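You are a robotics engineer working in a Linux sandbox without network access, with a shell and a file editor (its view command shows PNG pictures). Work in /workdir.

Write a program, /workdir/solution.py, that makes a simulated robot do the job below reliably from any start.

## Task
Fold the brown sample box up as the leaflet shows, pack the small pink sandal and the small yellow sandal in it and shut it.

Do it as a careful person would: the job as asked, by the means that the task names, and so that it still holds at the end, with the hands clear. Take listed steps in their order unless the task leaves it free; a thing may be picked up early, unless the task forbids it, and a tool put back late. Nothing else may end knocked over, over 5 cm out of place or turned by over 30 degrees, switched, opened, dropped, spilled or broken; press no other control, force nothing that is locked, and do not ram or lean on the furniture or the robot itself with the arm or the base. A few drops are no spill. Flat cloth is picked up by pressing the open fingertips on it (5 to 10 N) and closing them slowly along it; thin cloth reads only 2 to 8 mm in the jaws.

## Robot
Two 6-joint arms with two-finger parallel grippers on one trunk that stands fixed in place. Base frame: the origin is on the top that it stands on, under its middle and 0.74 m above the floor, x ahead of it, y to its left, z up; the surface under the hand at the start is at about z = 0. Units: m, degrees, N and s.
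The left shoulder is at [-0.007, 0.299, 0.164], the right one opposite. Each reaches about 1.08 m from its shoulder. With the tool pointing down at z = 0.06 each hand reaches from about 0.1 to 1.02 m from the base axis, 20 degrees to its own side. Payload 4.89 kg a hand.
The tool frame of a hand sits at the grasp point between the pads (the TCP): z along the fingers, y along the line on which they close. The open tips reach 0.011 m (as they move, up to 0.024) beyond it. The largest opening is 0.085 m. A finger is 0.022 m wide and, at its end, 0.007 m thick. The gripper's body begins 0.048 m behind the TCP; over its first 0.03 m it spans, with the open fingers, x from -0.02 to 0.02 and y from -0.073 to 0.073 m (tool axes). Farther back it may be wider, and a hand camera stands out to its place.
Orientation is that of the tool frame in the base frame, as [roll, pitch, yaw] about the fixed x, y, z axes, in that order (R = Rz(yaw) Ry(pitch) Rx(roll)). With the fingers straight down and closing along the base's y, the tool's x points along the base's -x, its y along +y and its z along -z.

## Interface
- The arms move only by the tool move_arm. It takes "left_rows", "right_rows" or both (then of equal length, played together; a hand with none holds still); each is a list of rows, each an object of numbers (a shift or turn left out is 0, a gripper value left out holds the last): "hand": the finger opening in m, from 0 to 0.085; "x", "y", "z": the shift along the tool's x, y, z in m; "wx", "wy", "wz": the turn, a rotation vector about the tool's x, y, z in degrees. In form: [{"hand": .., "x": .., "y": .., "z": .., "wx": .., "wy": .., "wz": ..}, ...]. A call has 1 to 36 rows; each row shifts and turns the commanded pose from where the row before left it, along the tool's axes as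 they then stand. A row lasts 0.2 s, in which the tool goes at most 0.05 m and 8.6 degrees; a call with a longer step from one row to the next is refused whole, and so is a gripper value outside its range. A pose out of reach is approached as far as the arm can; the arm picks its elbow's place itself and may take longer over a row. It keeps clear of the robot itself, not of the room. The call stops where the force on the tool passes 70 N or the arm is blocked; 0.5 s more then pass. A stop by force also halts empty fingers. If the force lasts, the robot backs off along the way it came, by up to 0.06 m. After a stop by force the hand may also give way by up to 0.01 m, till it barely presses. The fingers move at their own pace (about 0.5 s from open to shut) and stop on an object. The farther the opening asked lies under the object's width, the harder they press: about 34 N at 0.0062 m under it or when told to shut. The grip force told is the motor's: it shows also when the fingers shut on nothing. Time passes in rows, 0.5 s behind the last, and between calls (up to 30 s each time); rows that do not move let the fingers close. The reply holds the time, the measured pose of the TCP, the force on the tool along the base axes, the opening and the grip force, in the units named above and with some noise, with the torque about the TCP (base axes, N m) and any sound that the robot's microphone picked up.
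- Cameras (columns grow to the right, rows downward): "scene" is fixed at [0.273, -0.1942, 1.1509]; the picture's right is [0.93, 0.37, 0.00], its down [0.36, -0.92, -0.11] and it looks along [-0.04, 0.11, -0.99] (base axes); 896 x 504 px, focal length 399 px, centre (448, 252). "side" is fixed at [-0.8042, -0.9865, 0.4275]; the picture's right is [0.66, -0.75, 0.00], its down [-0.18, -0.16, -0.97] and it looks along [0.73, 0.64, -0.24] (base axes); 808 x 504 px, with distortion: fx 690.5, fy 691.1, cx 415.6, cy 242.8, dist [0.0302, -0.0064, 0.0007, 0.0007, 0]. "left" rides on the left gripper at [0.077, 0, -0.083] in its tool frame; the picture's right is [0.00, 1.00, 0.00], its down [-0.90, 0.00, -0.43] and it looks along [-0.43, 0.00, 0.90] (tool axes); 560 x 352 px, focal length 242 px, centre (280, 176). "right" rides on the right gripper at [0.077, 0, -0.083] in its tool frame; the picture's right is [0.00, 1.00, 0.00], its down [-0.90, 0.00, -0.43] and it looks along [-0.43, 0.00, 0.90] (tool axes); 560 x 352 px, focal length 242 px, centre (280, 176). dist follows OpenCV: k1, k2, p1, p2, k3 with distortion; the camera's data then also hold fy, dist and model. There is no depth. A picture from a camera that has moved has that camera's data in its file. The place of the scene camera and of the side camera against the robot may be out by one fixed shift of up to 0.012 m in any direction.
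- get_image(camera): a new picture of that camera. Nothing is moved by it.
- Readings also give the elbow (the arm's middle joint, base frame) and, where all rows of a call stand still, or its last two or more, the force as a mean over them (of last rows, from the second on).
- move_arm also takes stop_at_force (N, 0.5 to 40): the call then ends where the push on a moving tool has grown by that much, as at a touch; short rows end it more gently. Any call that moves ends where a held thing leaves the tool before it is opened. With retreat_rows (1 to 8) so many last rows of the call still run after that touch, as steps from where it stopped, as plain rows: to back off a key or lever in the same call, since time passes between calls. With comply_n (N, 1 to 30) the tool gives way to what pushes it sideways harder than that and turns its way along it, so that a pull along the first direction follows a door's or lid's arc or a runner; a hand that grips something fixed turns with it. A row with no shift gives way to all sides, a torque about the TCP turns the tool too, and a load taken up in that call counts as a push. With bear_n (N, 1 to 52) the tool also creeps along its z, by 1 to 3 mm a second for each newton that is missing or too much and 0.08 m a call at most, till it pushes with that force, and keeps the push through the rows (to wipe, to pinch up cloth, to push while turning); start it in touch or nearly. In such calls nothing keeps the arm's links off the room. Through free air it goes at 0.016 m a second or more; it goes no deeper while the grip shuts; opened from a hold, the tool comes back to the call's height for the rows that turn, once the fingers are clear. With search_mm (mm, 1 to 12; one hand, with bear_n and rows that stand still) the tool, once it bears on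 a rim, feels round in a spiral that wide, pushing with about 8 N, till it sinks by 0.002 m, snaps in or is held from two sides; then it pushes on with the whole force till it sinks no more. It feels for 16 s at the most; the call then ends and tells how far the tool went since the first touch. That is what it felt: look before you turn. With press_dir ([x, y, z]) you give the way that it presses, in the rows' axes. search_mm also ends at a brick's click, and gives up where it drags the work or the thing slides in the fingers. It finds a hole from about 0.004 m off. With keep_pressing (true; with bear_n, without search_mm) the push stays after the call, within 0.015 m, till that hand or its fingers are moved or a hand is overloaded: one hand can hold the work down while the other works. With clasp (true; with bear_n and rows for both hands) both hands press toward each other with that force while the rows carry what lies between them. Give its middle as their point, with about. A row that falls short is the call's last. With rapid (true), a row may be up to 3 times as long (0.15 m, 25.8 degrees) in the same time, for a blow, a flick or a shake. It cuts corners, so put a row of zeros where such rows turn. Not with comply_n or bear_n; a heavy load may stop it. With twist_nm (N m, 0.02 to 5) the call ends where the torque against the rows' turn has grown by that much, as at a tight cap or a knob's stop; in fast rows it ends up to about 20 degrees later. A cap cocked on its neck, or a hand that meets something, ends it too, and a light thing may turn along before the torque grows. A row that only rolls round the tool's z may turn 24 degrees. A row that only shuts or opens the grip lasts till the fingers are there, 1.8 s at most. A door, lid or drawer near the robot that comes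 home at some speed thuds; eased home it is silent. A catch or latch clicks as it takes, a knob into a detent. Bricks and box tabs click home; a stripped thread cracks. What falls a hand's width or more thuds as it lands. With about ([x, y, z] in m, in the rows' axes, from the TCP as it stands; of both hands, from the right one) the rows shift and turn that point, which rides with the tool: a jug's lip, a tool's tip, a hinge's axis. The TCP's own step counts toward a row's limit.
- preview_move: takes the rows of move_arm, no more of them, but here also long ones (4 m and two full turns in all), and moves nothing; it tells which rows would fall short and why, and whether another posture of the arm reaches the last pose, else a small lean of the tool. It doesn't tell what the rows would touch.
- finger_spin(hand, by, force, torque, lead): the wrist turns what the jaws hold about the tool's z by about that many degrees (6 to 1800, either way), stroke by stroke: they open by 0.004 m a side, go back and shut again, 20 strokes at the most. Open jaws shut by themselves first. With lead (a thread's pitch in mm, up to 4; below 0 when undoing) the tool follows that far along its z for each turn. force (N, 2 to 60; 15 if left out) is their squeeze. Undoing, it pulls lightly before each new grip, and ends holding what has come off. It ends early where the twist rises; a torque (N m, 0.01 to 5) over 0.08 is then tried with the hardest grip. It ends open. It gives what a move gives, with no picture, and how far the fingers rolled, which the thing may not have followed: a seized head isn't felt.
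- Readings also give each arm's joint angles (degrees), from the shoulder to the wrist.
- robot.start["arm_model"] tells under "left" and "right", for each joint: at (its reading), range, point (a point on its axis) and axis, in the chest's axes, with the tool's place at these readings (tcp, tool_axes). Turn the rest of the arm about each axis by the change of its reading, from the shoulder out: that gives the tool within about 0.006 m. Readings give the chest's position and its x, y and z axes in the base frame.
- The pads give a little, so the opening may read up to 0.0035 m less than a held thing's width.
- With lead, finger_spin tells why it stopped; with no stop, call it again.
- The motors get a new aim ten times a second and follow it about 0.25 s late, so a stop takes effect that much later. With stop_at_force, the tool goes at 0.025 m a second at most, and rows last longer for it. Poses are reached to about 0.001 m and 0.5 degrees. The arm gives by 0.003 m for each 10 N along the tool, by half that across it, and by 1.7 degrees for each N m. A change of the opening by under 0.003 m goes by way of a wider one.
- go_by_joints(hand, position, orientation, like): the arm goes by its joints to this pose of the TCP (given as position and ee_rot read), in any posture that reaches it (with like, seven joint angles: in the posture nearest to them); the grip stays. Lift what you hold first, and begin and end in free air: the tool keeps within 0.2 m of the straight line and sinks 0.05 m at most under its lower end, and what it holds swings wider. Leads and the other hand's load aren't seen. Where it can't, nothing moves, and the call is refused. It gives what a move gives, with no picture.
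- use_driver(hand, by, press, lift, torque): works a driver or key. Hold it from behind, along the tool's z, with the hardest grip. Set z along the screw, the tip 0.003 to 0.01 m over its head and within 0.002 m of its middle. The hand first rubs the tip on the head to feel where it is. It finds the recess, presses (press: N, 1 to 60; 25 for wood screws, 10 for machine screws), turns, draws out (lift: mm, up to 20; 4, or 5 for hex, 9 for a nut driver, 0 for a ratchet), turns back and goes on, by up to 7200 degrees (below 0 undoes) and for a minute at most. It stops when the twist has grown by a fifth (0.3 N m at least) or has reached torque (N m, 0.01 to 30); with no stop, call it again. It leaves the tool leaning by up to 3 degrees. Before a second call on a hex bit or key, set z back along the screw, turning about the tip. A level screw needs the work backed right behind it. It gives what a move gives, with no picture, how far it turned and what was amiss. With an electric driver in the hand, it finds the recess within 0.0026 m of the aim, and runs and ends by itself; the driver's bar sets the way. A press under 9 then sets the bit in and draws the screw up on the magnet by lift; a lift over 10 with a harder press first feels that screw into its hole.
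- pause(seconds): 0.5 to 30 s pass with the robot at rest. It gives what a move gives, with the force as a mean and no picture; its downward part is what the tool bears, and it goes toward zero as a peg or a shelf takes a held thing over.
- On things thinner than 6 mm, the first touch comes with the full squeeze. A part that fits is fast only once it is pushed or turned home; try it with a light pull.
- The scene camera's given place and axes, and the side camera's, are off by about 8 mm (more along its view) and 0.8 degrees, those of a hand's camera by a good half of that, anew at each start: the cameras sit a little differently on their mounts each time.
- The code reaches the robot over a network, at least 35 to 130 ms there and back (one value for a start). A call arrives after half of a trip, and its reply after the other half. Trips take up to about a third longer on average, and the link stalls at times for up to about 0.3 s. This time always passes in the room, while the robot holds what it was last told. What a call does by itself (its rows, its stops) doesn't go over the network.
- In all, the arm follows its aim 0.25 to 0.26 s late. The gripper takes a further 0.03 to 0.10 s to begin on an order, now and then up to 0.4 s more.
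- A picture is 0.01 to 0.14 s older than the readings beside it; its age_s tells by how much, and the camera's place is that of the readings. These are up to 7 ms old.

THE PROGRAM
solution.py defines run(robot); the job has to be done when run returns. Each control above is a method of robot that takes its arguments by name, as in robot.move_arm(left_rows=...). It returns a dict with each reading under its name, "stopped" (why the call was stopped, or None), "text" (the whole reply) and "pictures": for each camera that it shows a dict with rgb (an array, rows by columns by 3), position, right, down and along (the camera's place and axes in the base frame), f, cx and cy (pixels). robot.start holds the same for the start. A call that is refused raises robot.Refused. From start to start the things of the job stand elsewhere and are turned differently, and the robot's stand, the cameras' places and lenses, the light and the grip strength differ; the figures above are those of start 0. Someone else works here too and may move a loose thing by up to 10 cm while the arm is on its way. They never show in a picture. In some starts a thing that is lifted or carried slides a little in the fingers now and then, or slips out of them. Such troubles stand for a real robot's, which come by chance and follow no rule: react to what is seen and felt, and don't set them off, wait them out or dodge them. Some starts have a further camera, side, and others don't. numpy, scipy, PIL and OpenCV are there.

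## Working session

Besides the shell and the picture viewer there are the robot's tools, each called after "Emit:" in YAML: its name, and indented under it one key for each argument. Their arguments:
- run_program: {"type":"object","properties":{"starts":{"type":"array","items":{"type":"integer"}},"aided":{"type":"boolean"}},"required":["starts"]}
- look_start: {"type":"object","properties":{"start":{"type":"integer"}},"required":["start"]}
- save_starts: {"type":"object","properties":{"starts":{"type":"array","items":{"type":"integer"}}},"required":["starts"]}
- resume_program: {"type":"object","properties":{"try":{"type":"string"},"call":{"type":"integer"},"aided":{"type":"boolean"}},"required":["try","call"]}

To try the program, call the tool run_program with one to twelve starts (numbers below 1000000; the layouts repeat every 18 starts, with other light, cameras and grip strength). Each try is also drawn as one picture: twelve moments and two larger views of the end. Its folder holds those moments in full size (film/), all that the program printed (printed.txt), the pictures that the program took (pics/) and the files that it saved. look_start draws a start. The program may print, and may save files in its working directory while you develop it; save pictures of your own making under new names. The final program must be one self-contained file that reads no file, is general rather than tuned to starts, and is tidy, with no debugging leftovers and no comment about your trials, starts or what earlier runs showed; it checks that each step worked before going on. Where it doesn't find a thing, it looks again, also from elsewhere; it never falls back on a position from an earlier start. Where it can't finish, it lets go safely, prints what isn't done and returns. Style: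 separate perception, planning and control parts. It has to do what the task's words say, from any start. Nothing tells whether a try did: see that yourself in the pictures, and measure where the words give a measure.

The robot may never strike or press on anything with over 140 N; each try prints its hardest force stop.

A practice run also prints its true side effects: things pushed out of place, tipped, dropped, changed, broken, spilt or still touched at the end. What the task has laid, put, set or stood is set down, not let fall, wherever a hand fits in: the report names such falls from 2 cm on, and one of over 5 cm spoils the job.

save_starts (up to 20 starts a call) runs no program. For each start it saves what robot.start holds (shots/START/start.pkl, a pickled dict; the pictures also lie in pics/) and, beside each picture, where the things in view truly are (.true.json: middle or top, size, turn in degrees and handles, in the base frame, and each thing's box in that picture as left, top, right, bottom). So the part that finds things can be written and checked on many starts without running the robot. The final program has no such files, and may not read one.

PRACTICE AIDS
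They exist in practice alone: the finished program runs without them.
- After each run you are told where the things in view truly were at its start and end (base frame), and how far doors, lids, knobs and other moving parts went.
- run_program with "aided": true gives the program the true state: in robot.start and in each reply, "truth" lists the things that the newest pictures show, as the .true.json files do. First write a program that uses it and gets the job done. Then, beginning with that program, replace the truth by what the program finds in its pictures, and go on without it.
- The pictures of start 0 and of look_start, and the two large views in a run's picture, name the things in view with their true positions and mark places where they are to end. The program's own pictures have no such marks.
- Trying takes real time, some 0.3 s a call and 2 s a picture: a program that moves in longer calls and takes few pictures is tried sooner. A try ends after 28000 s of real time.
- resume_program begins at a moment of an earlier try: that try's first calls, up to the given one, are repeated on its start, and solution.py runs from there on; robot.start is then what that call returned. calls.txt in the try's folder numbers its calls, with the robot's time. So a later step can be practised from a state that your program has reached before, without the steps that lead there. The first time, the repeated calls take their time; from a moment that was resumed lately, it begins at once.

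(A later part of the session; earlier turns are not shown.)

```bash
cd /workdir; ls; wc -l src/*; cat src/j_job.py
```

```text
__pycache__
exp
old
pics
runs
shots
solution.py
src
start0
tools
v
    83 src/a_base.py
    90 src/a_things.py
   325 src/a_vision.py
   147 src/b_kin.py
   243 src/c_plan.py
    66 src/d_view.py
   244 src/e_fold.py
    76 src/f_pack.py
   144 src/i_ctrl.py
   506 src/j_job.py
    83 src/z_dev.py
  2007 total

# ----------------------------------------------------------------------------------------------
# Control: the folds
# ----------------------------------------------------------------------------------------------

def prise_edge(arms, hand, stroke):
    """Pushes on a flat panel's edge and takes it along upward, so that it stays ajar."""
    radius, depth = stroke.crease.reach + 0.006, 0.0025
    arms.settle(hand, stroke.start)
    for _ in range(3):
        if arms.move(hand, stroke.at(radius + FINGER, -depth, RAKE), step=0.004):
            return
        if arms.force(hand)[2] > 5:
            break
        depth += (8 - arms.force(hand)[2]) / 3500
    ground = arms.pose(hand)[0][2]
    radius -= 0.008
    for _ in range(6):
        if arms.move(hand, stroke.at(radius + FINGER, -depth, RAKE), step=0.004) or arms.pose(hand)[0][2] > ground + 0.0018:
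            return
        felt = arms.force(hand) @ stroke.crease.out
        if felt > 10:
            break
        radius -= min(0.0035, (13 - felt) / 2000)
    arms.move(hand, *stroke.prise(radius, depth))


def raise_panel(arms, hand, hold, stroke, angle):
    """Prises a panel ajar if it is flat, then takes it with the fingers' backs till it stands."""
    holder, ajar = OTHER[hand], angle > 12
    for _ in range(6):
        if not ajar:
            prise_edge(arms, hand, stroke)
        arms.must(hand, raised(stroke.start, max(arms.aim[hand][0][2] - stroke.start[0][2], 0.0)), stroke.start, step=0.02)
        arms.move(hand, stroke.pose(15), *stroke.arc(15, 85, 7), settle=3)
        ajar = arms.force(hand)[2] > 8
        if not ajar and (angle > 40 or arms.force(hand) @ stroke.crease.out > 1.2):
            return
        if arms.force(holder)[2] < 25:
            arms.bear_down(holder, hold, 40)
        if not ajar:
            arms.must(hand, raised(stroke.start, 0.04))
    raise Failed("the fingertips don't catch the panel's edge")


def fold_over(arms, hand, hold, stroke, angle, last):
    """Folds a panel far enough over that it springs back to where it belongs."""
    arms.pin(OTHER[hand], hold, 40)
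    raise_panel(arms, hand, hold, stroke, angle)
    arms.must(hand, *stroke.arc(85, last - 25, 7), *stroke.arc(last - 25, last, 4), settle=3)
    arms.must(hand, *stroke.arc(last, 50, 12), raised(stroke.pose(50), 0.07))
    arms.unpin(OTHER[hand], hold)


def pinch(arms, hand, what):
    if not 0.0012 < arms.grip(hand, 0.0, 3) < 0.007:
        raise Failed(f"the jaws missed {what}")


def twist_ear(arms, hand, hold, path, dwell):
    """Turns an ear far enough in that it springs back to where it belongs; tells whether it stayed in the jaws."""
    arms.pin(OTHER[hand], hold, 30)
    arms.must(hand, opened(path[0], 0.035))
    pinch(arms, hand, "the ear")
    arms.must(hand, *path[1:], swing=8.4, settle=dwell)
    kept, clear = arms.width(hand) > 0.0012, opened(path[-4], 0.035)
    arms.must(hand, *path[-2:-5:-1], swing=8.4)
    arms.must(hand, clear, clear, clear, backed(clear, 0.06))
    arms.unpin(OTHER[hand], hold)
    return kept


def roll_front(arms, hand, hold, stroke, angle):
    """Rolls the front wall over the ears and keeps it in the jaws."""
    arms.pin(OTHER[hand], hold, 40)
    if angle > 70:
        arms.must(hand, *stroke.catch_limp(), step=0.014)
    else:
        raise_panel(arms, hand, hold, stroke, angle)
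        arms.must(hand, *stroke.arc(85, 176, 5), *stroke.catch(), step=0.008)
    arms.must(hand, *stroke.roll(), step=0.006)
    if not 0.006 < arms.grip(hand, 0.004, 3) < 0.034:
        raise Failed("the front wall isn't between the jaws")
    arms.unpin(OTHER[hand], hold)


def press_tabs(arms, hand, rim, tabs):
    """Presses on the front wall till its tabs click home, and stays on it lightly; tells how many did."""
    clicks = 0
    arms.must(hand, raised(rim, 0.004))
    for depth in np.arange(0.004, 0.028, 0.003):
        stopped = arms.move(hand, raised(rim, -depth), step=0.004)
        clicks += arms.reading["text"].count("click")
        if stopped or clicks >= tabs or arms.force(hand)[2] > 58:
            break
    arms.must(hand, (arms.pose(hand)[0] - 0.003 * UP, *rim[1:]))
    return clicks


def lift_lid(arms, hand, hold, path):
    arms.pin(OTHER[hand], hold, 35)
    arms.must(hand, opened(path[0], 0.04))
    pinch(arms, hand, "the lid's wing")
    arms.must(hand, *path[1:], settle=23)
    clear = opened(path[6], 0.04)
    arms.must(hand, *path[-2:5:-1])
    arms.must(hand, clear, clear, clear, backed(clear, 0.06))
    arms.unpin(OTHER[hand], hold)


def push_lid(arms, hand, hold, path):
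    arms.pin(OTHER[hand], hold, 25)
    arms.must(hand, *path[:-7])
    arms.must(hand, *path[-7:-3], step=0.01)
    arms.must(hand, *path[-3:], step=0.01)
    arms.unpin(OTHER[hand], hold)


def tuck_flap(arms, hand, box, along, shove):
    """The hand that straddles the lid presses it home while the other guides the flap in."""
    axes, (over, start, middle, end) = arms.aim[hand][1], shove
    arms.must(OTHER[hand], start)
    arms.must(OTHER[hand], middle, end, step=0.006)
    arms.must(hand, straddle(box, along, axes, 11), step=0.003)
    arms.must(OTHER[hand], raised(start, 0.003), over)
    arms.must(hand, straddle(box, along, axes, -3), step=0.003, settle=3)
    position, _, opening = arms.aim[hand]
    clear = (position - 0.006 * box.v + 0.004 * UP, axes, opening)
    arms.must(hand, clear, raised(clear, 0.1))


# ----------------------------------------------------------------------------------------------
# Control: the job
# ----------------------------------------------------------------------------------------------

TRIES = 5
SHUT = {"back": 89.0, "lid": 92.0, "flap": 88.0}


def chosen(scored, what):
    if scored[1] is None:
        raise Failed(f"no room to {what}")
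    return scored[1]


class Job:
    """What is known of the box, the sandals and the table, and the steps of the work."""

    def __init__(self, robot):
        self.robot, self.arms = robot, Arms(robot)
        self.mounts, self.heaps = np.zeros(MOUNT_DOUBT.shape), None
        self.box, self.angles, self.clicks = None, dict(FLAT), 0
        self.sandals, self.packed = {}, {}
        self.guesses, self.tried, self.barred = [{}], [], None

    def room(self, box=None, without=None, lid=None):
        """The room with the box at that place, without a sandal, and with the lid's sweep between two angles."""
        if self.heaps is None:
            return Room(floor=0.17)
        box, swing = box or self.box, self.angles["back"] + self.angles["lid"]
        ends, up = panel_edges(box, self.angles)
        lid = lid or (swing > 12 and (swing - 7, swing + 7))
        sandals = [sandal for colour, sandal in self.sandals.items() if colour != without] + (self.contents(box) if without else [])
        return Room(self.heaps, [part for sandal in sandals for part in sandal_parts(sandal)],
                    [(*edge, CARD / 2) for edge in ends[up]] + (lid_sweep(box, *lid) if lid else []))

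    def contents(self, box):
        """Where the packed sandals lie, with the box at that place."""
        return [Place(*box.at(*sandal.origin)[:2], box.angle + sandal.angle) for sandal in self.packed.values()]

    def views(self, *cameras):
        return [View(name, self.robot.get_image(camera=name)["pictures"][name], self.mounts) for name in cameras]

    def hover(self, options, what, hands=HANDS):
        """Brings a hand to the start of the best option, with the other out of its way; returns that hand and the option's number."""
        room = self.room()
        hand, number, other = chosen(plan_alone(room, options, self.arms.stands(room, hands)), what)
        self.arms.reach(room, {hand: options[number][1][0], OTHER[hand]: other})
        return hand, number

    def peer(self, target, distance, yaw, hands=HANDS):
        """Takes a hand's camera to where it sees the target; returns its view."""
        room, options = self.room(), list(viewpoints(target, distance, yaw))
        options = [(cost, path) for cost, path in options if room.margin(Postures.along(hands[0], path), True).min() > 0] or options
        return self.views(self.hover(options, "look", hands)[0])[0]

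    def survey(self):
        """Finds the box, the cameras' mounts, the sandals and the free part of the table."""
        self.mounts[:] = 0
        views = self.views(*CAMERAS)
        target = search_box(views, FLAT, *WORK_AREA, range(0, 360, 4)).at(0.02, 0.02)
        for hand in HANDS[::-1]:
            self.arms.reach(self.room(), {OTHER[hand]: RESTS[OTHER[hand]][-1]})
            views += [self.peer(target, distance, yaw, (hand,)) for distance, yaw in ((0.36, 180), (0.3, -90), (0.27, 0))]
            views += self.views("scene")
        fit = Fit(views, search_box(views[3:], FLAT, *WORK_AREA, range(0, 360, 4)), FLAT, calibrate=True)
        if not fit.sound:
            raise Failed("the flat box isn't seen")
        self.box = fit.box
        views += [self.peer(vec(0.16, 0.14, 0), 0.34, 0, ("left",)), *self.views("scene")]
        self.spot_sandals(views[-2:])
        self.heaps = find_heaps(views, self.box, self.sandals.values())

    def spot_sandals(self, views):
        """Notes where the sandals lie, if their straps aren't where they were."""
        for colour in set(COLOURS) - set(self.packed):
            known = self.sandals.get(colour)
            seen = known if known and shows_sandal(views, colour, known) else search_sandal(views, colour, *WORK_AREA)
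            if seen and not (known and np.linalg.norm(seen.at(0.03, 0) - known.at(0.03, 0)) < 0.012):
                self.sandals[colour] = seen

    def find_sandal(self, colour):
        """Looks for a sandal near its last place, then all over the work area."""
        targets = [self.sandals[colour].origin] if colour in self.sandals else []
        targets += [vec(0.16, 0.14, 0), self.box.origin, vec(0.3, 0.05, 0), vec(0.08, 0.1, 0), vec(0.3, -0.3, 0)]
        for count, target in enumerate(targets):
            sandal = search_sandal([self.peer(target, 0.34, 90 * count), *self.views("scene")], colour, *WORK_AREA)
            if sandal:
                self.sandals[colour] = sandal
                return
        raise Failed(f"the {colour} sandal isn't seen")

    def look(self):
        """Finds the box and its creases' angles again, from other viewpoints too if need be."""
        views = self.views(*CAMERAS)
        self.spot_sandals(views)
        for yaw in (180, -90, 0, 90, None):
            fit = track_box(views, self.box, self.angles, self.guesses)
            if fit.sound:
                self.box, self.angles, self.guesses = fit.box, fit.angles, [{}]
                return
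            if yaw is not None:
                views = [*views[-2:], self.peer(fit.box.origin, 0.42, yaw), *self.views("scene")]
        raise Failed("the box isn't seen")

    def look_again(self):
        """Looks just before the hands touch the box."""
        before, aims = self.box, dict(self.arms.aim)
        self.look()
        if not self.box.near(before, 0.012, 4):
            raise Failed("the box isn't where it was")
        self.arms.reach(self.room(), aims)

    def persist(self, what, done, action, tries=TRIES):
        """Does a step till it is seen to be done."""
        self.tried, unsure = [], False
        for left in range(tries, -1, -1):
            try:
                if unsure:
                    self.look()
                    unsure = False
                if done():
                    return
                if left:
                    action()
            except (Failed, self.robot.Refused) as trouble:
                print(f"Trouble with the step '{what}': {trouble}")
                self.arms.let_go()
                unsure = self.heaps is not None
        raise Failed(what)

    def drag(self, goal):
        options = list(drag_paths(self.box, goal, drag_load(self.box, self.heaps)))
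        hand, number = self.hover(options, "slide the blank")
        self.look_again()
        _, start, end = options[number][1]
        self.arms.pin(hand, start, 14)
        shift = end[0] - start[0]
        shares = steps(0, 1, 1 / min(30, max(1, np.linalg.norm(shift) / 0.005)))
        self.arms.push(hand, -UP, 14, [share * shift for share in (*shares, 1, 1)])
        self.box = goal
        self.arms.settle(hand, raised(self.arms.aim[hand], 0.12))
        self.look()

    def overlap(self, boxes):
        return Room(self.heaps).crowding(boxes, self.angles)[1]

    def pull_clear(self):
        """Slides the flat blank out from under what lies on it."""
        for colour in COLOURS:
            self.clear_away(colour)
        places = places_round(self.box, 0.1, (0,))
        self.drag(places[np.argmin(self.overlap(places))])

    def carry(self, goal):
        """Slides the box to the goal, or as far toward it as one grasp allows."""
        arms, room, sides = self.arms, self.room(), [side for side in (1, -1) if self.angles["side", side] > 60]
        route = plan_route(room, self.box, goal, self.angles)
        while len(route) > 1 and plan_alone(room, carry_paths(self.box, route, sides), arms.stands(room))[0] < 0:
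            route = route[:len(route) * 2 // 3]
        hand, number = self.hover(list(carry_paths(self.box, route, sides)), "move the box")
        self.look_again()
        path = list(carry_paths(self.box, route, sides))[number][1]
        arms.must(hand, path[1])
        arms.must(hand, path[2], path[3], step=0.008, settle=2)
        if arms.width(hand) < 0.0012:
            raise Failed("the jaws missed the side wall")
        self.box = route[-1]
        arms.must(hand, *path[4:], settle=1)
        position, axes, _ = arms.aim[hand]
        clear = (position + 0.016 * np.sign(self.box.local(position)[0]) * self.box.u, axes, 0.07)
        arms.must(hand, (position, axes, 0.035), (position, axes, 0.035), clear, clear, backed(clear, 0.07))

    def bring(self, place, options, sweep, lid, hands):
        """Moves the box to the place, or near it, where the panels have room to swing and the arms to work."""
        flat = max(self.angles["side", 1], self.angles["side", -1]) < 60
        places = places_round(self.box, 0.1, (0,)) if flat else places_round(place or self.box, 0.03, (0, 8, -8))
        if not flat and self.box.near(places[0], 0.012, 5):
            places.insert(0, self.box)
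        high = np.max([self.room().crowding(places, {**self.angles, **angles})[0] for angles in sweep], 0)
        low, best = self.room().crowding(places, self.angles)[1], (HOPELESS, None)
        for i in np.argsort(np.maximum(high - 0.004, 0) + np.maximum(low - low[0] - 0.01, 0), kind="stable")[:20]:
            best = max(best, (plan_pair(self.room(places[i], lid=lid), options(places[i]), hands)[0], places[i]), key=lambda scored: scored[0])
            if best[0] >= FAIR:
                break
        goal = chosen(best, "work on the box")
        for _ in range(4):
            if self.box.near(goal, 0.008, 180 if flat else 2):
                return
            (self.drag if flat else self.carry)(goal)

    def set_up(self, place, options, sweep=({},), lid=None, hands=HANDS):
        """Gets the box and both hands ready for one of the options; returns the working hand, the other's hold and the detail."""
        for colour in COLOURS:
            self.clear_away(colour)
        self.bring(place, options, sweep, lid, hands)
        ways = list(options(self.box))
        hand, number, hold = chosen(plan_pair(self.room(lid=lid), ways, hands, self.tried[:-1]), "work on the box")
        self.tried.append((hand, number))
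        self.arms.reach(self.room(), {hand: ways[number][1][0], OTHER[hand]: backed(ways[number][2][hold][1], HOVER)})
        self.look_again()
        _, _, holds, detail = list(options(self.box))[number]
        return hand, holds[hold][1], detail

    def expect(self, *guesses):
        """Tells the next look how the creases may stand; they may also be as they were."""
        self.guesses = [*guesses, {}]

    def fold_panel(self, crease, place, options, last, *guesses):
        sweep = [{crease: angle} for angle in (14, 45, 90, last - 30)]
        hand, hold, stroke = self.set_up(place, lambda box: options(box, last), sweep)
        self.expect(*guesses, {crease: 30.0})
        fold_over(self.arms, hand, hold, stroke, self.angles[crease], last)
        self.look()

    def fold_side(self, side, place):
        self.fold_panel(("side", side), place, lambda box, last: side_strokes(box, side, last), SIDE_FOLD,
                        {("side", side): 90.0, ("ear", side, 1): -39.0, ("ear", side, -1): -39.0})

    def fold_wing(self, side, place):
        self.fold_panel(("wing", side), place, lambda box, last: wing_strokes(box, side, last), WING_FOLD, {("wing", side): 90.0})

    def fold_flap(self, place):
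        self.fold_panel("flap", place, flap_strokes, FLAP_FOLD, {"flap": float(FLAP_REST)})

    def fold_ear(self, side, end, place):
        ear = ("ear", side, end)
        hand, hold, path = self.set_up(place, lambda box: ear_twists(box, side, end, self.angles[ear]))
        self.expect({ear: 90.0}, {ear: 20.0})
        if not twist_ear(self.arms, hand, hold, path, 24 if end < 0 else 5):
            self.expect({ear: 45.0}, {ear: 15.0})
        self.look()

    def fold_front(self, place):
        arms = self.arms
        hand, hold, stroke = self.set_up(place, front_strokes, [{"inner": 90}, {"front": 45, "inner": 90}], hands=("left",))
        self.expect({"front": 90.0, "top": 85.0, "inner": 95.0}, {"front": 50.0, "top": 35.0, "inner": 65.0},
                    {"front": 50.0, "top": 3.0, "inner": 54.0}, {"inner": 45.0})
        roll_front(arms, hand, hold, stroke, self.angles["front"] + self.angles["top"] + self.angles["inner"])
        self.press_rim(1, {OTHER[hand]: [arms.aim[hand]]})
        for side in (-1, 1):
            if self.clicks == 1:
                self.press_rim(side, arms.stands(self.room()))

    def press_rim(self, side, stands):
        """Presses the front wall home on one side; the other hand, if it holds the wall, lets go meanwhile."""
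        arms, options = self.arms, list(rim_presses(self.box, side))
        hand, number, other = chosen(plan_alone(self.room(), options, stands), "press the tabs home")
        over, rim = options[number][1]
        arms.reach(self.room(), {hand: over, OTHER[hand]: other})
        self.clicks += press_tabs(arms, hand, rim, 2 - self.clicks)
        if other[0][2] < RIM:
            arms.grip(OTHER[hand], 0.035, 3)
            arms.must(OTHER[hand], raised(arms.aim[OTHER[hand]], 0.08), step=0.02)
        arms.must(hand, raised(rim, 0.008), over)
        self.look()

    def raise_back(self, place):
        hand, hold, path = self.set_up(place, lambda box: lid_lifts(box, self.angles["back"] + 0.6 * self.angles["lid"], self.contents(box)),
                                       lid=(0, 90))
        self.expect({"back": 35.0, "lid": 0.0})
        lift_lid(self.arms, hand, hold, path)
        self.look()

    def shut_lid(self, place):
        arms = self.arms
        if self.angles["back"] + 0.6 * self.angles["lid"] < 24:
            self.raise_back(place)
        hand, hold, (path, along) = self.set_up(place, lid_pushes, lid=(0, 180 - TUCK_GAP), hands=("right",))
        self.expect(SHUT, {"back": 68.0, "lid": 53.0}, {"back": 85.0, "lid": 65.0})
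        push_lid(arms, hand, hold, path)
        room, options = self.room(lid=(175 - TUCK_GAP, 180 - TUCK_GAP)), list(flap_shoves(self.box, along))
        shove = options[chosen(plan_alone(room, options, {OTHER[hand]: [arms.aim[hand]]}), "tuck the flap in")[1]][1]
        arms.reach(room, {OTHER[hand]: shove[0]})
        tuck_flap(arms, hand, self.box, along, shove)
        self.robot.pause(seconds=3)
        self.look()

    def move_sandal(self, colour, goals, grips):
        """Takes a sandal to one of the goals and sets it down there; returns False if there is no way to."""
        arms, room, sandal = self.arms, self.room(without=colour), self.sandals[colour]
        choice = plan_transfer(room, sandal, goals, grips, arms.stands(room), self.barred)[1] if goals else None
        if choice is None:
            return False
        hand, grip, (_, goal, ground), other = choice
        arms.reach(room, {hand: sandal_path(sandal, grip)[0], OTHER[hand]: other})
        seen = search_sandal(self.views(hand), colour, sandal.origin[:2] - 0.03, sandal.origin[:2] + 0.03)
        if seen is None or not seen.near(sandal, 0.02, 12):
            self.find_sandal(colour)
            raise Failed(f"the {colour} sandal isn't where it was")
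        over, pick = sandal_path(seen, grip, CARD * (off_blank(self.box, seen.origin) < 0))
        above, place = (opened(pose, 0.01) for pose in sandal_path(goal, grip, ground))
        self.barred = grip.part
        arms.must(hand, raised(pick, 0.06), step=0.025)
        arms.must(hand, pick, step=0.005, stop_at_force=20)
        self.barred = None
        gripped = arms.force(hand)[2] < 6 and arms.grip(hand, 0.01, 3) > 0.02
        if gripped:
            self.carry_sandal(room, hand, opened(over, 0.01), above, place)
            gripped = arms.width(hand) > 0.02
        arms.grip(hand, np.clip(arms.width(hand) + 0.008, pick[2] - 0.006, 0.085), 3)
        arms.must(hand, raised(arms.aim[hand], max(0.0, over[0][2] - arms.aim[hand][0][2])))
        self.sandals[colour] = gripped and search_sandal(self.views(hand), colour, goal.origin[:2] - 0.05, goal.origin[:2] + 0.05) or seen
        if self.sandals[colour] is seen:
            self.find_sandal(colour)
            raise Failed(f"the jaws missed the {colour} sandal or lost it")
        return True

    def carry_sandal(self, room, hand, over, above, place):
        """Takes what the jaws hold to its place; if the way is barred, it is put back."""
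        arms, pick = self.arms, self.arms.aim[hand]
        try:
            arms.must(hand, over, step=0.025)
            if arms.width(hand) > 0.02:
                arms.reach(room, {hand: above}, SANDAL_REACH)
            if arms.width(hand) > 0.02:
                arms.must(hand, raised(place, 0.02), step=0.025)
                arms.move(hand, raised(place, 0.0005), step=0.008)
        except Failed:
            arms.move(hand, raised(arms.aim[hand], over[0][2] - arms.aim[hand][0][2]), over, pick, step=0.025)
            raise

    def park(self, colour, boxes):
        goals = parking_goals(self.room(without=colour), boxes)
        if not self.move_sandal(colour, goals, GRIPS):
            raise Failed(f"no room to put the {colour} sandal aside")

    def clear_away(self, colour):
        """Puts a sandal aside if it lies where the box will need room."""
        boxes = [self.box, *(WORK_PLACES if self.angles["back"] < 12 else ())]
        for _ in range(0 if colour in self.packed else TRIES):
            if colour not in self.sandals:
                self.find_sandal(colour)
            if room_beside(self.sandals[colour], boxes) > 0.012:
                return
            self.park(colour, boxes)

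    def pack(self, colour):
        self.look()
        goals = packing_goals(self.box, self.contents(self.box))
        if self.move_sandal(colour, goals, [grip for grip in GRIPS if abs(grip.lean) < 40 and abs(grip.tilt) < 10]):
            self.look()
            if lies_in(self.box, self.sandals[colour]):
                sandal = self.sandals.pop(colour)
                self.packed[colour] = Place(*self.box.local(sandal.origin)[:2], sandal.angle - self.box.angle)
        else:
            self.park(colour, [self.box])

    def work(self):
        def stands(crease, least):
            return lambda: self.angles[crease] > least

        self.persist("find the box", lambda: self.heaps is not None, self.survey, 3)
        self.persist("pull the blank clear", lambda: self.overlap([self.box])[0] < 0.008, self.pull_clear)
        self.persist("fold the left side up", stands(("side", 1), 78), lambda: self.fold_side(1, None), 8)
        self.persist("fold the right side up", stands(("side", -1), 78), lambda: self.fold_side(-1, SIDE_PLACE))
        for side, end, place in ((1, 1, SIDE_PLACE), (1, -1, SIDE_PLACE), (-1, 1, SIDE_PLACE), (-1, -1, FRONT_PLACE)):
            self.persist("turn an ear in", stands(("ear", side, end), 70), lambda: self.fold_ear(side, end, place))
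        self.persist("roll the front wall in", lambda: self.clicks and self.angles["front"] > 78, lambda: self.fold_front(FRONT_PLACE))
        self.persist("fold the left wing", stands(("wing", 1), 78), lambda: self.fold_wing(1, FLAP_PLACE))
        self.persist("fold the flap", stands("flap", 45), lambda: self.fold_flap(FLAP_PLACE))
        self.persist("fold the right wing", stands(("wing", -1), 78), lambda: self.fold_wing(-1, WING_PLACE))
        self.persist("raise the back wall", stands("back", 27), lambda: self.raise_back(LID_PLACE))
        for colour in COLOURS:
            self.persist(f"pack the {colour} sandal", lambda: colour in self.packed, lambda: self.pack(colour), 8)
        self.persist("shut the lid", lambda: self.angles["back"] + self.angles["lid"] > 172, lambda: self.shut_lid(LID_PLACE))


def run(robot):
    job = Job(robot)
    try:
        job.work()
        print("The box is folded, packed and shut.")
    except (Failed, robot.Refused) as trouble:
        job.arms.let_go()
        print(f"Not done: {trouble}, and the steps after it.")
```

```bash
cd /workdir; cat src/a_base.py src/a_things.py src/b_kin.py src/c_plan.py
```

```text
import collections
import copy
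import math
import re

import cv2
import numpy as np
from scipy import ndimage, optimize
from scipy.spatial.transform import Rotation

# ----------------------------------------------------------------------------------------------
# Geometry
# ----------------------------------------------------------------------------------------------

UP = np.array([0.0, 0.0, 1.0])
HANDS = ("left", "right")
OTHER = {"left": "right", "right": "left"}


def vec(*parts):
    return np.array(parts, float)


def unit(v):
    v = np.asarray(v, float)
    return v / math.sqrt(v @ v)


def dots(a, b):
    return (a * b).sum(-1)


def cross(a, b):
    return vec(a[1] * b[2] - a[2] * b[1], a[2] * b[0] - a[0] * b[2], a[0] * b[1] - a[1] * b[0])


def sind(angle):
    return math.sin(math.radians(angle))


def cosd(angle):
    return math.cos(math.radians(angle))


def wrap(angle):
    return (angle + 180.0) % 360.0 - 180.0


def heading(angle):
    return vec(cosd(angle), sind(angle), 0.0)


def azimuth(v):
    return math.degrees(math.atan2(v[1], v[0]))


def turn(axis, angle):
    x, y, z = unit(axis)
    k = np.array([[0, -z, y], [z, 0, -x], [-y, x, 0]])
    return np.eye(3) + sind(angle) * k + (1 - cosd(angle)) * (k @ k)


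def frame(z, x):
    """Tool axes with the fingers along z and the camera side as near to x as can be."""
    z = unit(z)
    x = unit(x - z * (x @ z))
    return np.column_stack([x, cross(z, x), z])


def pointing_down(yaw, lean=0.0, toward=0.0):
    """Fingers down, camera side at azimuth yaw, the wrist leaning toward another azimuth."""
    return turn(heading(toward + 90), lean) @ frame(-UP, heading(yaw))


def steps(first, last, size):
    return np.linspace(first, last, max(1, math.ceil(abs(last - first) / size - 1e-9)) + 1)[1:]


def grid_over(low, counts, cell):
    """Places on the table, from the low corner on."""
    return np.stack(np.meshgrid(*(first + cell * np.arange(count) for first, count in zip(low, counts)), [0.0],
                                indexing="ij"), -1)[:, :, 0]


# ----------------------------------------------------------------------------------------------
# The box and the sandals
# ----------------------------------------------------------------------------------------------

CARD = 0.003
HALF_U, HALF_V, WALL, RIM = 0.1015, 0.0865, 0.058, 0.061
EAR_V, EAR = 0.083, 0.06
INNER_V, INNER = 0.151, 0.056
LID_V, LID, FLAP_V, FLAP = -0.145, 0.1625, -0.3075, 0.05
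WING_U, WING = 0.097, 0.0495
WING_OUTLINE = [(0.005, 0), (0.009, 0.012), (0.021, 0.025), (0.04, 0.038), (0.059, WING), (0.137, WING), (0.159, 0)]
EAR_OUTLINE = [(0, 0.003), (EAR, 0.003), (EAR, 0.047), (0.042, 0.057), (0, 0.057)]

COLOURS = ("pink", "yellow")
SOLE, SOLE_TOP = np.array([(-67, 0), (-62, 12), (-51, 18), (-20, 20), (6, 24), (28, 26), (44, 23), (58, 12), (68, -4), (68, -17),
                           (60, -22), (36, -26), (20, -26), (4, -20), (-13, -13), (-34, -19), (-50, -19), (-62, -12)]) / 1000, 0.011


class Failed(Exception):
    """A step that can't be done or didn't work."""


class Place:
    """A place and turn on the table. Of the box, u runs to its left side and v to its front wall; of a sandal, u to its toe."""

    def __init__(self, x, y, angle):
        self.origin, self.angle = vec(x, y, 0.0), wrap(angle)
        self.u, self.v = heading(angle), heading(angle + 90)
        self.axes = np.column_stack([self.u, self.v, UP])

    def at(self, u, v, z=0.0):
        return self.origin + u * self.u + v * self.v + z * UP

    def local(self, points):
        return (points - self.origin) @ self.axes

    def near(self, other, distance, angle):
        return np.linalg.norm(other.origin - self.origin) < distance and abs(wrap(other.angle - self.angle)) < angle


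def mirrored(half):
    return half + [(-u, v) for u, v in half[::-1]]


def blank():
    """The flat blank: for each convex panel its parent, a point of its crease, the way out from there, and its outline."""
    panels = {
        "base": (None, (0, 0), (0, 1), mirrored([(HALF_U, -HALF_V), (HALF_U, HALF_V)])),
        "front": ("base", (0, HALF_V), (0, 1), mirrored([(0.103, HALF_V), (0.103, 0.1445)])),
        "top": ("front", (0, 0.1445), (0, 1), mirrored([(0.103, 0.1445), (0.099, INNER_V)])),
        "inner": ("top", (0, INNER_V), (0, 1), mirrored([(0.099, INNER_V), (0.096, INNER_V + INNER)])),
        "back": ("base", (0, -HALF_V), (0, -1), mirrored([(0.103, -HALF_V), (0.103, LID_V)])),
        "lid": ("back", (0, LID_V), (0, -1), mirrored([(WING_U, LID_V), (WING_U, FLAP_V)])),
        "flap": ("lid", (0, FLAP_V), (0, -1), mirrored([(0.092, FLAP_V), (0.081, FLAP_V - FLAP)])),
    }
    for s in (1, -1):
        inner, outer = s * HALF_U, s * (HALF_U + WALL)
        panels["side", s] = ("base", (inner, 0), (s, 0), [(inner, -EAR_V), (outer, -EAR_V), (outer, EAR_V), (inner, EAR_V)])
        panels["wing", s] = ("lid", (s * WING_U, 0), (s, 0), [(s * (WING_U + out), LID_V - far) for far, out in WING_OUTLINE])
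        for e in (1, -1):
            panels["ear", s, e] = (("side", s), (0, e * EAR_V), (0, e),
                                   [(s * (HALF_U + up), e * (EAR_V + far)) for far, up in EAR_OUTLINE])
    return panels


PANELS = blank()
CREASES = list(PANELS)[1:]
EARS = [crease for crease in CREASES if crease[0] == "ear"]
SLABS = [np.array([(u, v, z) for u, v in panel[3] for z in (0, CARD)]) for panel in PANELS.values()]
FLAT = dict.fromkeys(CREASES, 0.0)


def panel_frames(box, angles):
    """For each panel, the turn and the shift that take it from the flat blank to where it is."""
    frames = {"base": (box.axes, box.origin)}
    for name in CREASES:
        parent, hinge, out, _ = PANELS[name]
        fold, hinge = turn(vec(out[1], -out[0], 0), angles[name]), vec(*hinge, CARD / 2)
        axes, origin = frames[parent]
        frames[name] = (axes @ fold, origin + axes @ (hinge - fold @ hinge))
    return np.array([axes for axes, _ in frames.values()]), np.array([origin for _, origin in frames.values()])


def off_blank(box, points):
    """How far the points lie outside the flat blank."""
    u, v, _ = np.moveaxis(box.local(points), -1, 0)
    return np.min([np.max([abs(u) - half, v - front, back - v], 0) for half, back, front in (
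        (HALF_U + WALL, FLAP_V, EAR_V + EAR), (HALF_U, FLAP_V - FLAP, INNER_V + INNER))], 0)


# ----------------------------------------------------------------------------------------------
# Planning: arm kinematics and clearances
# ----------------------------------------------------------------------------------------------

MIRROR = {"right": vec(1, 1, 1), "left": vec(1, -1, 1)}
SHOULDER = vec(0.06, -0.42, 0.164)
JOINT_RANGE = np.array([[-170, 170], [-95, 112], [2, 164], [-66, 273], [-170, 170], [-175, 175]], float)
UPPER_ARM, FOREARM, WRIST_OFFSET, WRIST_LINK, TOOL_LENGTH = 0.425, 0.392, 0.134, 0.1, 0.242
RADII = vec(0.082, 0.06, 0.05, 0.065, 0.038, 0.04, 0.04, 0.04,
            0.042, 0.024, *[0.011, 0.011, 0.018, 0.018, 0.014, 0.014], *[0.006] * 4)
FOREARM_LINK, HAND_LINK, PAD_LINK = 4, 8, 16
POLE = [((0, 0, 0), (0, 0, 0.04), 0.05), ((0.03, 0, 0.085), (-0.1, 0, 0.085), 0.035), ((-0.01, 0, 0.09), (-0.16, 0, 1.0), 0.035)]
FOOTINGS = [(SHOULDER * m * vec(1, 1, 0), SHOULDER * m, 0.095) for m in MIRROR.values()]


def capsules(parts):
    """Parts (end, end, radius) as arrays of ends and of radii."""
    return np.array([part[:2] for part in parts], float), vec(*[part[2] for part in parts])


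def tip_reach(opening):
    """How far the fingertips stand out beyond the grasp point."""
    return np.sqrt(0.0575 ** 2 - (opening / 2 - 0.0057) ** 2) - 0.033


def level(angles):
    return np.stack([np.cos(angles), np.sin(angles), 0 * angles], -1)


def inverse_kinematics(hand, positions, axes):
    """The joint angles for each of the tool poses; not a number where a pose is out of reach."""
    m = MIRROR[hand]
    z, x = axes[..., 2] * m, axes[..., 0] * m
    wrist = positions * m - TOOL_LENGTH * z - SHOULDER
    with np.errstate(invalid="ignore"):
        pan = np.arctan2(wrist[..., 1], wrist[..., 0]) - np.arcsin(WRIST_OFFSET / np.hypot(wrist[..., 0], wrist[..., 1]))
        ahead, aside = level(pan), level(pan + np.pi / 2)
        link = np.cross(z, aside)
        size = np.sqrt(dots(link, link))
        link /= np.where(size < 0.2, np.nan, size)[..., None]
        root = wrist - WRIST_LINK * link
        r, h = dots(root, ahead), root[..., 2]
        elbow = np.arccos((r * r + h * h - UPPER_ARM ** 2 - FOREARM ** 2) / (2 * UPPER_ARM * FOREARM))
        lift = np.arctan2(r, h) - np.arctan2(FOREARM * np.sin(elbow), UPPER_ARM + FOREARM * np.cos(elbow))
        q = np.degrees(np.stack([pan, lift, elbow, lift + elbow - np.arctan2(-link[..., 2], dots(link, ahead)),
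                                 np.arccos(dots(z, aside)), np.arctan2(dots(np.cross(x, link), z), -dots(link, x))], -1))
        q[..., 3] = (q[..., 3] + 66) % 360 - 66
    return q


def forward_kinematics(hand, q):
    """The tool's place and axes, and the two ends of each arm link, for each set of joint angles."""
    m, q = MIRROR[hand], np.radians(q)
    ahead, aside = level(q[..., 0]), level(q[..., 0] + np.pi / 2)
    lift, elbow, bend, tilt, roll = (q[..., i, None] for i in range(1, 6))
    upper = np.sin(lift) * ahead + np.cos(lift) * UP
    fore = np.sin(lift + elbow) * ahead + np.cos(lift + elbow) * UP
    link = np.cos(lift + elbow - bend) * ahead - np.sin(lift + elbow - bend) * UP
    z = np.cos(tilt) * aside + np.sin(tilt) * np.cross(aside, link)
    x = -np.cos(roll) * link - np.sin(roll) * np.cross(z, link)
    shoulder = SHOULDER + 0 * aside
    hub = shoulder + 0.138 * aside
    joint = shoulder + 0.007 * aside + UPPER_ARM * upper
    first = joint + FOREARM * fore
    second = first + (WRIST_OFFSET - 0.007) * aside
    wrist = second + WRIST_LINK * link
    links = np.array([(shoulder - 0.16 * UP, shoulder - 0.01 * UP), (hub - 0.1 * aside, hub + 0.02 * aside),
                      (hub, hub + 0.4 * upper), (joint + 0.03 * aside, joint + 0.165 * aside),
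                      (joint + 0.01 * fore, first), (first - 0.02 * aside, first + 0.12 * aside),
                      (second - 0.01 * link, second + 0.11 * link), (wrist - 0.02 * z, wrist + 0.06 * z)])
    return ((wrist + TOOL_LENGTH * z) * m, np.stack([x * m, np.cross(z * m, x * m), z * m], -1),
            np.moveaxis(links, (0, 1), (-3, -2)) * m)


def hand_links(opening):
    """The gripper's body, camera, knuckles and pads in the tool frame."""
    t, half, o = tip_reach(opening), opening / 2, 0 * opening
    links = [((o, o, o - 0.15), (o, o, o - 0.1)), ((o + 0.08, o - 0.008, o - 0.09), (o + 0.08, o + 0.008, o - 0.09))]
    links += [((o, s * (half + 0.022), t - 0.052), (o, s * (0.052 + opening * 0.12), -0.065 - opening / 4)) for s in (1, -1)]
    links += [((o, s * (half + 0.008), t - 0.05), (o, o + s * 0.013, o - 0.077)) for s in (1, -1)]
    links += [((o, s * (half + 0.012), t - 0.045), (o, s * (half + 0.02), t - 0.052)) for s in (1, -1)]
    links += [((o + x, s * (half + 0.004), t - 0.005), (o + x, s * (half + 0.008), t - 0.04))
              for s in (1, -1) for x in (-0.006, 0.006)]
    return np.moveaxis(np.array(links), (0, 1, 2), (-3, -2, -1))


def capsule_gap(first, second):
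    """The least distance between two sets of capsules, each as (pairs of ends, radii)."""
    a, b = first[0][..., 0, :], second[0][..., 0, :]
    u, v = first[0][..., 1, :] - a, second[0][..., 1, :] - b
    bt, vt = b.swapaxes(-1, -2), v.swapaxes(-1, -2)
    uu, uv, vv = dots(u, u)[..., None] + 1e-12, u @ vt, dots(v, v)[..., None, :] + 1e-12
    uw, vw = dots(u, a)[..., None] - u @ bt, a @ vt - dots(v, b)[..., None, :]
    ww = dots(a, a)[..., None] + dots(b, b)[..., None, :] - 2 * a @ bt
    s = np.clip((uv * vw - vv * uw) / np.maximum(uu * vv - uv * uv, 1e-14), 0, 1)
    t = np.clip((uv * s + vw) / vv, 0, 1)
    s = np.clip((uv * t - uw) / uu, 0, 1)
    apart = np.sqrt(np.abs(ww + s * (s * uu + 2 * uw - 2 * t * uv) + t * (t * vv - 2 * vw)))
    return (apart - first[1][:, None] - second[1]).min((-1, -2))


class Postures:
    """One arm at an array of joint angles, as capsules."""

    def __init__(self, hand, q, openings):
        self.hand, self.reached = hand, ~np.isnan(q).any(-1)
        self.q, self.openings = np.nan_to_num(q), openings + np.zeros(q.shape[:-1])
        self.positions, self.axes, arm = forward_kinematics(hand, self.q)
        gripper = hand_links(self.openings) @ self.axes.swapaxes(-1, -2)[..., None, :, :]
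        self.links = np.concatenate([arm, gripper + self.positions[..., None, None, :]], -3)

    @classmethod
    def along(cls, hand, *paths):
        """The postures at the tool poses of paths that are all of one length."""
        positions, axes, openings = (np.array([[pose[i] for pose in path] for path in paths]) for i in range(3))
        return cls(hand, inverse_kinematics(hand, positions, axes), openings)

    def __getitem__(self, index):
        some = copy.copy(self)
        vars(some).update({name: values[index] for name, values in vars(self).items() if name != "hand"})
        return some

    def part(self, first=0, last=None):
        return self.links[..., first:last, :, :], RADII[first:last]

    def lowest(self, first, last=None):
        return (self.links[..., first:last, :, 2].min(-1) - RADII[first:last]).min(-1)

    def own_margin(self):
        """What is to spare toward the joint limits, the table, the pole and the arm itself."""
        joints = np.minimum(self.q - JOINT_RANGE[:, 0], JOINT_RANGE[:, 1] - self.q).min(-1)
        beyond = self.part(FOREARM_LINK + 1, PAD_LINK)
        return np.where(self.reached, np.min([
            (joints - 3) * 0.003, self.lowest(FOREARM_LINK, HAND_LINK + 2) - 0.01, capsule_gap(self.part(1), capsules(POLE)),
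            capsule_gap(beyond, self.part(0, 1)) - 0.025, capsule_gap(beyond, self.part(1, 3)) - 0.045,
            capsule_gap(self.part(HAND_LINK, PAD_LINK), self.part(FOREARM_LINK, FOREARM_LINK + 1)) - 0.045], 0), -1.0)

    def margin_to(self, other):
        """What is to spare toward the other arm in all of its postures."""
        gaps = []
        for own, others, least in (((0, HAND_LINK), (0, PAD_LINK - 4), 0.042), ((HAND_LINK, PAD_LINK - 4), (0, HAND_LINK), 0.042),
                                   ((HAND_LINK, PAD_LINK - 4), (HAND_LINK, PAD_LINK - 4), 0.025)):
            ends, radii = other.part(*others)
            ends = ends.reshape(-1, 2, 3)
            gaps.append(capsule_gap(self.part(*own), (ends, np.resize(radii, len(ends)))) - least)
        return np.min(gaps, 0)

# ----------------------------------------------------------------------------------------------
# Planning: the room, the box and free paths
# ----------------------------------------------------------------------------------------------

FRINGE = 0.025
RESTS = {"left": [(vec(0.3, 0.3, 0.3), pointing_down(180), 0.0)],
         "right": [(vec(0.36, -0.42, 0.3), pointing_down(180), 0.0), (vec(-0.235, -0.625, 0.35), pointing_down(35), 0.0)]}


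def panel_edges(box, angles):
    """The two ends of each panel's edges, and which of these edges are raised."""
    corners = [(slab[::2] + slab[1::2]) / 2 @ axes.T + origin for slab, axes, origin in zip(SLABS, *panel_frames(box, angles))]
    ends = np.concatenate([np.stack([ring, np.roll(ring, -1, 0)], 1) for ring in corners])
    return ends, ends[..., 2].mean(1) > 0.011


def sandal_parts(sandal):
    return [(sandal.at(-0.048, 0), sandal.at(0, 0), 0.02), (sandal.at(0.02, 0, 0.003), sandal.at(0.042, 0, 0.003), 0.027)]


class Room:
    """What there is to keep clear of: heaps and loose things, the box's raised panels, and what lies beyond the work area."""

    def __init__(self, heaps=(), loose=(), walls=(), floor=0.075):
        self.things, self.walls, self.floor = [*heaps, *loose], list(walls), floor
        self.fringed = [*((*heap[:2], heap[2] + FRINGE) for heap in heaps), *loose]

    def margin(self, postures, walls=False):
        ends, radii = postures.part(FOREARM_LINK)
        x, y, z = np.moveaxis(ends, -1, 0)
        beyond = np.maximum((0.7 * z - np.maximum(x - 0.49, -0.72 - y)) / 1.22, z - 0.27)
        margins = [postures.own_margin(), (beyond.min(-1) - radii).min(-1)]
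        if self.things:
            margins.append(capsule_gap((ends, radii), capsules(self.things)))
        if walls and self.walls:
            margins += [capsule_gap(postures.part(1, HAND_LINK), capsules(self.walls)) - 0.025,
                        capsule_gap(postures.part(HAND_LINK), capsules(self.walls))]
        return np.min(margins, 0)

    def scores(self, postures, costs, walls=False):
        """The least margin along each path, less its cost; a jump of the wrist counts as a failure."""
        jumps = (np.abs(np.diff(postures.q, axis=-2)) > 120).any((-1, -2))
        return np.where(jumps, -1.0, np.minimum(self.margin(postures, walls).min(-1), 0.03)) - costs

    def crowding(self, boxes, angles):
        """For each of the box's places, how deep its raised edges and its flat ones get into other things."""
        ends, up = panel_edges(Place(0, 0, 0), angles)
        ends = np.array([ends @ box.axes.T + box.origin for box in boxes])[:, :, None]
        raised_gaps = capsule_gap((ends[:, up], vec(0.006)), capsules(self.fringed + POLE + FOOTINGS))
        flat_gaps = capsule_gap((ends[:, ~up], vec(0.0)), capsules(self.fringed)) if self.things else np.zeros((len(boxes), 0))
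        return -raised_gaps.min(1, initial=0.0), -flat_gaps.min(1, initial=0.0)


def free_path(start, goal, margins):
    """Joint angles from start to goal along which none of margins(q) gets worse than at the ends."""
    least = margins(np.array([start, goal])).min(0, initial=0.0) - 0.002

    def reach(a, b):
        shares = steps(0, 1, 2.5 / max(2.5, np.abs(b - a).max()))
        blocked = (margins(a + (b - a) * shares[:, None]) < least).any(1)
        return np.argmax(blocked) / len(shares) if blocked.any() else 1.0

    if reach(start, goal) == 1.0:
        return [start, goal]
    rng = np.random.default_rng(1)
    low = np.maximum(np.minimum(start, goal) - vec(35, 35, 45, 45, 30, 40), JOINT_RANGE[:, 0])
    high = np.minimum(np.maximum(start, goal) + vec(35, 35, 45, 45, 30, 40), JOINT_RANGE[:, 1])
    low[4], high[4] = max(low[4], 20), min(high[4], 160)
    weight = vec(1, 1, 1, 0.5, 0.5, 0.2)
    trees = [([start], [-1]), ([goal], [-1])]

    def grow(tree, target):
        near = int(np.argmin(np.abs((np.array(tree[0]) - target) * weight).sum(1)))
        share = reach(tree[0][near], target)
        if share > 0:
            tree[0].append(tree[0][near] + (target - tree[0][near]) * (share if share == 1.0 else 0.8 * share))
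            tree[1].append(near)
        return share

    def branch(tree):
        nodes, i = [], len(tree[0]) - 1
        while i >= 0:
            nodes.append(tree[0][i])
            i = tree[1][i]
        return nodes

    for count in range(400):
        first, second = trees[count % 2], trees[1 - count % 2]
        if grow(first, rng.uniform(low, high)) > 0 and grow(second, first[0][-1]) == 1.0:
            path = branch(trees[0])[::-1] + branch(trees[1])[1:]
            for _ in range(40):
                if len(path) < 3:
                    break
                i = int(rng.integers(len(path) - 2))
                j = int(rng.integers(i + 1, len(path) - 1))
                a = path[i] + (path[i + 1] - path[i]) * rng.uniform() ** 2
                b = path[j + 1] + (path[j] - path[j + 1]) * rng.uniform() ** 2
                if reach(path[i], path[j + 1]) == 1.0:
                    path = path[:i + 1] + path[j + 1:]
                elif reach(a, b) == 1.0:
                    path = path[:i + 1] + [a, b] + path[j + 1:]
            return path
    return None


def plan_travel(room, hand, start, goal, other, load=0.0):
    """Tool poses that lead through free air from start to goal, or None; load tells how far a held thing stands out."""
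    opening, other = max(start[2], goal[2]), Postures.along(OTHER[hand], [other])
    ends = Postures.along(hand, [(*end[:2], opening) for end in (start, goal)])
    lowest = min(room.floor + load / 2, ends.lowest(HAND_LINK).min())

    def margins(q):
        postures = Postures(hand, q, opening)
        spare = [room.margin(postures, True), postures.margin_to(other) - 0.012, postures.lowest(HAND_LINK) - lowest]
        if load:
            held = np.repeat(postures.positions[:, None, None], 2, 2)
            spare.append(capsule_gap((held, vec(load)), capsules(POLE + FOOTINGS + room.walls)))
        return np.column_stack(spare)

    if not ends.reached.all() or ends.margin_to(other)[0, 1] < -0.006:
        return None
    corners = free_path(*ends.q[0], margins)
    if corners is None:
        return None
    path, last = [], start
    joints = np.array([a + (b - a) * share for a, b in zip(corners, corners[1:])
                       for share in steps(0, 1, 1 / max(1.0, np.abs(b - a).max()))])
    dense = [(position, axes, goal[2]) for position, axes in zip(*forward_kinematics(hand, joints)[:2])]
    for here, ahead in zip(dense, dense[1:]):
        if np.linalg.norm(ahead[0] - last[0]) > 0.047 or np.trace(last[1].T @ ahead[1]) < 1 + 2 * cosd(8.2):
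            path.append(here)
            last = here
    return path + [goal]


def free_rests(room, hand):
    return [pose for pose in RESTS[hand] if room.margin(Postures.along(hand, [pose]), True).min() > 0]


def plan_legs(room, aims, goals, load=0.0):
    """The travels (hand, path) that bring both hands to their goals; one may first have to make way."""
    orders = [[(hand, goals[hand]), (OTHER[hand], goals[OTHER[hand]])] for hand in HANDS[::-1]]
    orders += [[(hand, rest), (OTHER[hand], goals[OTHER[hand]]), (hand, goals[hand])]
               for hand in HANDS for rest in free_rests(room, hand)]
    for order in orders:
        now, legs = dict(aims), []
        for hand, goal in order:
            if not alike(now[hand], goal):
                legs.append((hand, plan_travel(room, hand, now[hand], goal, now[OTHER[hand]], load)))
                now[hand] = goal
                if legs[-1][1] is None:
                    break
        else:
            return legs
    return None


def alike(first, second):
    return np.linalg.norm(first[0] - second[0]) < 0.012 and np.trace(first[1].T @ second[1]) > 1 + 2 * cosd(5)


def tip_pose(tip, axes, opening=0.0):
    """The tool pose that has the middle between the fingertips at tip."""
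    return tip - tip_reach(opening) * axes[:, 2], axes, opening


def opened(pose, opening):
    return pose[0], pose[1], opening


def backed(pose, distance):
    return pose[0] - distance * pose[1][:, 2], pose[1], pose[2]


def raised(pose, height):
    return pose[0] + height * UP, pose[1], pose[2]


LEANING = [(lean, pointing_down(yaw, lean, toward)) for lean in (0, 17, 34)
           for toward in (range(0, 360, 45) if lean else (0,)) for yaw in range(0, 360, 45)]
TIPS, HOVER = vec(0.011, 0.007, 0), 0.08
HOPELESS, FAIR, AMPLE = -0.005, 0.0, 0.016


def touching(spot, normal, axes):
    """The pose in which the closed fingertips touch a surface at the spot."""
    return tip_pose(spot + axes @ (TIPS * np.clip(20 * normal @ axes, -1, 1)), axes)


def pins(spots, cost=0.0):
    """The ways (cost, pose) to press the fingertips down on one of the spots."""
    return [(cost + lean * 1e-4, touching(spot, UP, axes)) for spot in spots for lean, axes in LEANING]


def usable_holds(room, hand, holds):
    """Those of the holds that the hand can take: their numbers, postures (on the card and over it) and scores."""
    costs, poses = zip(*holds)
    postures = Postures.along(hand, *[(pose, backed(pose, HOVER), raised(pose, 0.012)) for pose in poses])
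    scores = np.minimum(room.scores(postures[:, :1], vec(*costs)), room.scores(postures[:, 1:], vec(*costs), True))
    kept = np.flatnonzero(scores > HOPELESS)
    return kept, postures[kept, 0], postures[kept, 1], scores[kept]


def plan_pair(room, options, hands=HANDS, shunned=()):
    """The best of the options (cost, path, holds, detail): one hand follows the path while the other takes a hold.

    Returns its score, and the working hand with the numbers of the option and of the hold."""
    options, best, usable = list(options), (HOPELESS, None), {}
    postures = {hand: Postures.along(hand, *[option[1] for option in options]) for hand in hands}
    ranked = sorted(((own - 0.01 * ((hand, i) in shunned), hand, i) for hand in hands
                     for i, own in enumerate(room.scores(postures[hand], vec(*[option[0] for option in options])))), reverse=True)
    for own, hand, i in ranked:
        if own <= best[0] or best[0] >= AMPLE:
            break
        holds = options[i][2]
        if (hand, id(holds)) not in usable:
            usable[hand, id(holds)] = usable_holds(room, OTHER[hand], holds)
        numbers, pressing, hovering, margins = usable[hand, id(holds)]
        if len(numbers):
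            margins = np.min([margins, pressing.margin_to(postures[hand][i]), hovering.margin_to(postures[hand][i, :1])], 0)
            if margins.max() > best[0]:
                best = (min(own, margins.max()), (hand, i, numbers[np.argmax(margins)]))
    return best


def plan_alone(room, options, stands, walls=False):
    """The best of the options (cost, path) for one hand; stands tells, for each hand that may work, where the other may stand.

    Returns its score, and the working hand with the option's number and the other hand's pose."""
    options, best = list(options), (HOPELESS, None)
    for hand, others in stands.items():
        postures = Postures.along(hand, *[path for _, path in options])
        costs = vec(*[cost for cost, _ in options])
        own = room.scores(postures, costs, walls)
        kept = np.flatnonzero(own > best[0])
        for rank, other in enumerate(others if len(kept) else ()):
            apart = postures[kept].margin_to(Postures.along(OTHER[hand], [other])).min(-1)
            margins = np.minimum(own[kept], apart + 0.01 - costs[kept]) - 0.003 * rank - (apart < 0)
            if margins.max() > best[0]:
                best = (margins.max(), (hand, kept[np.argmax(margins)], other))
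    return best
```

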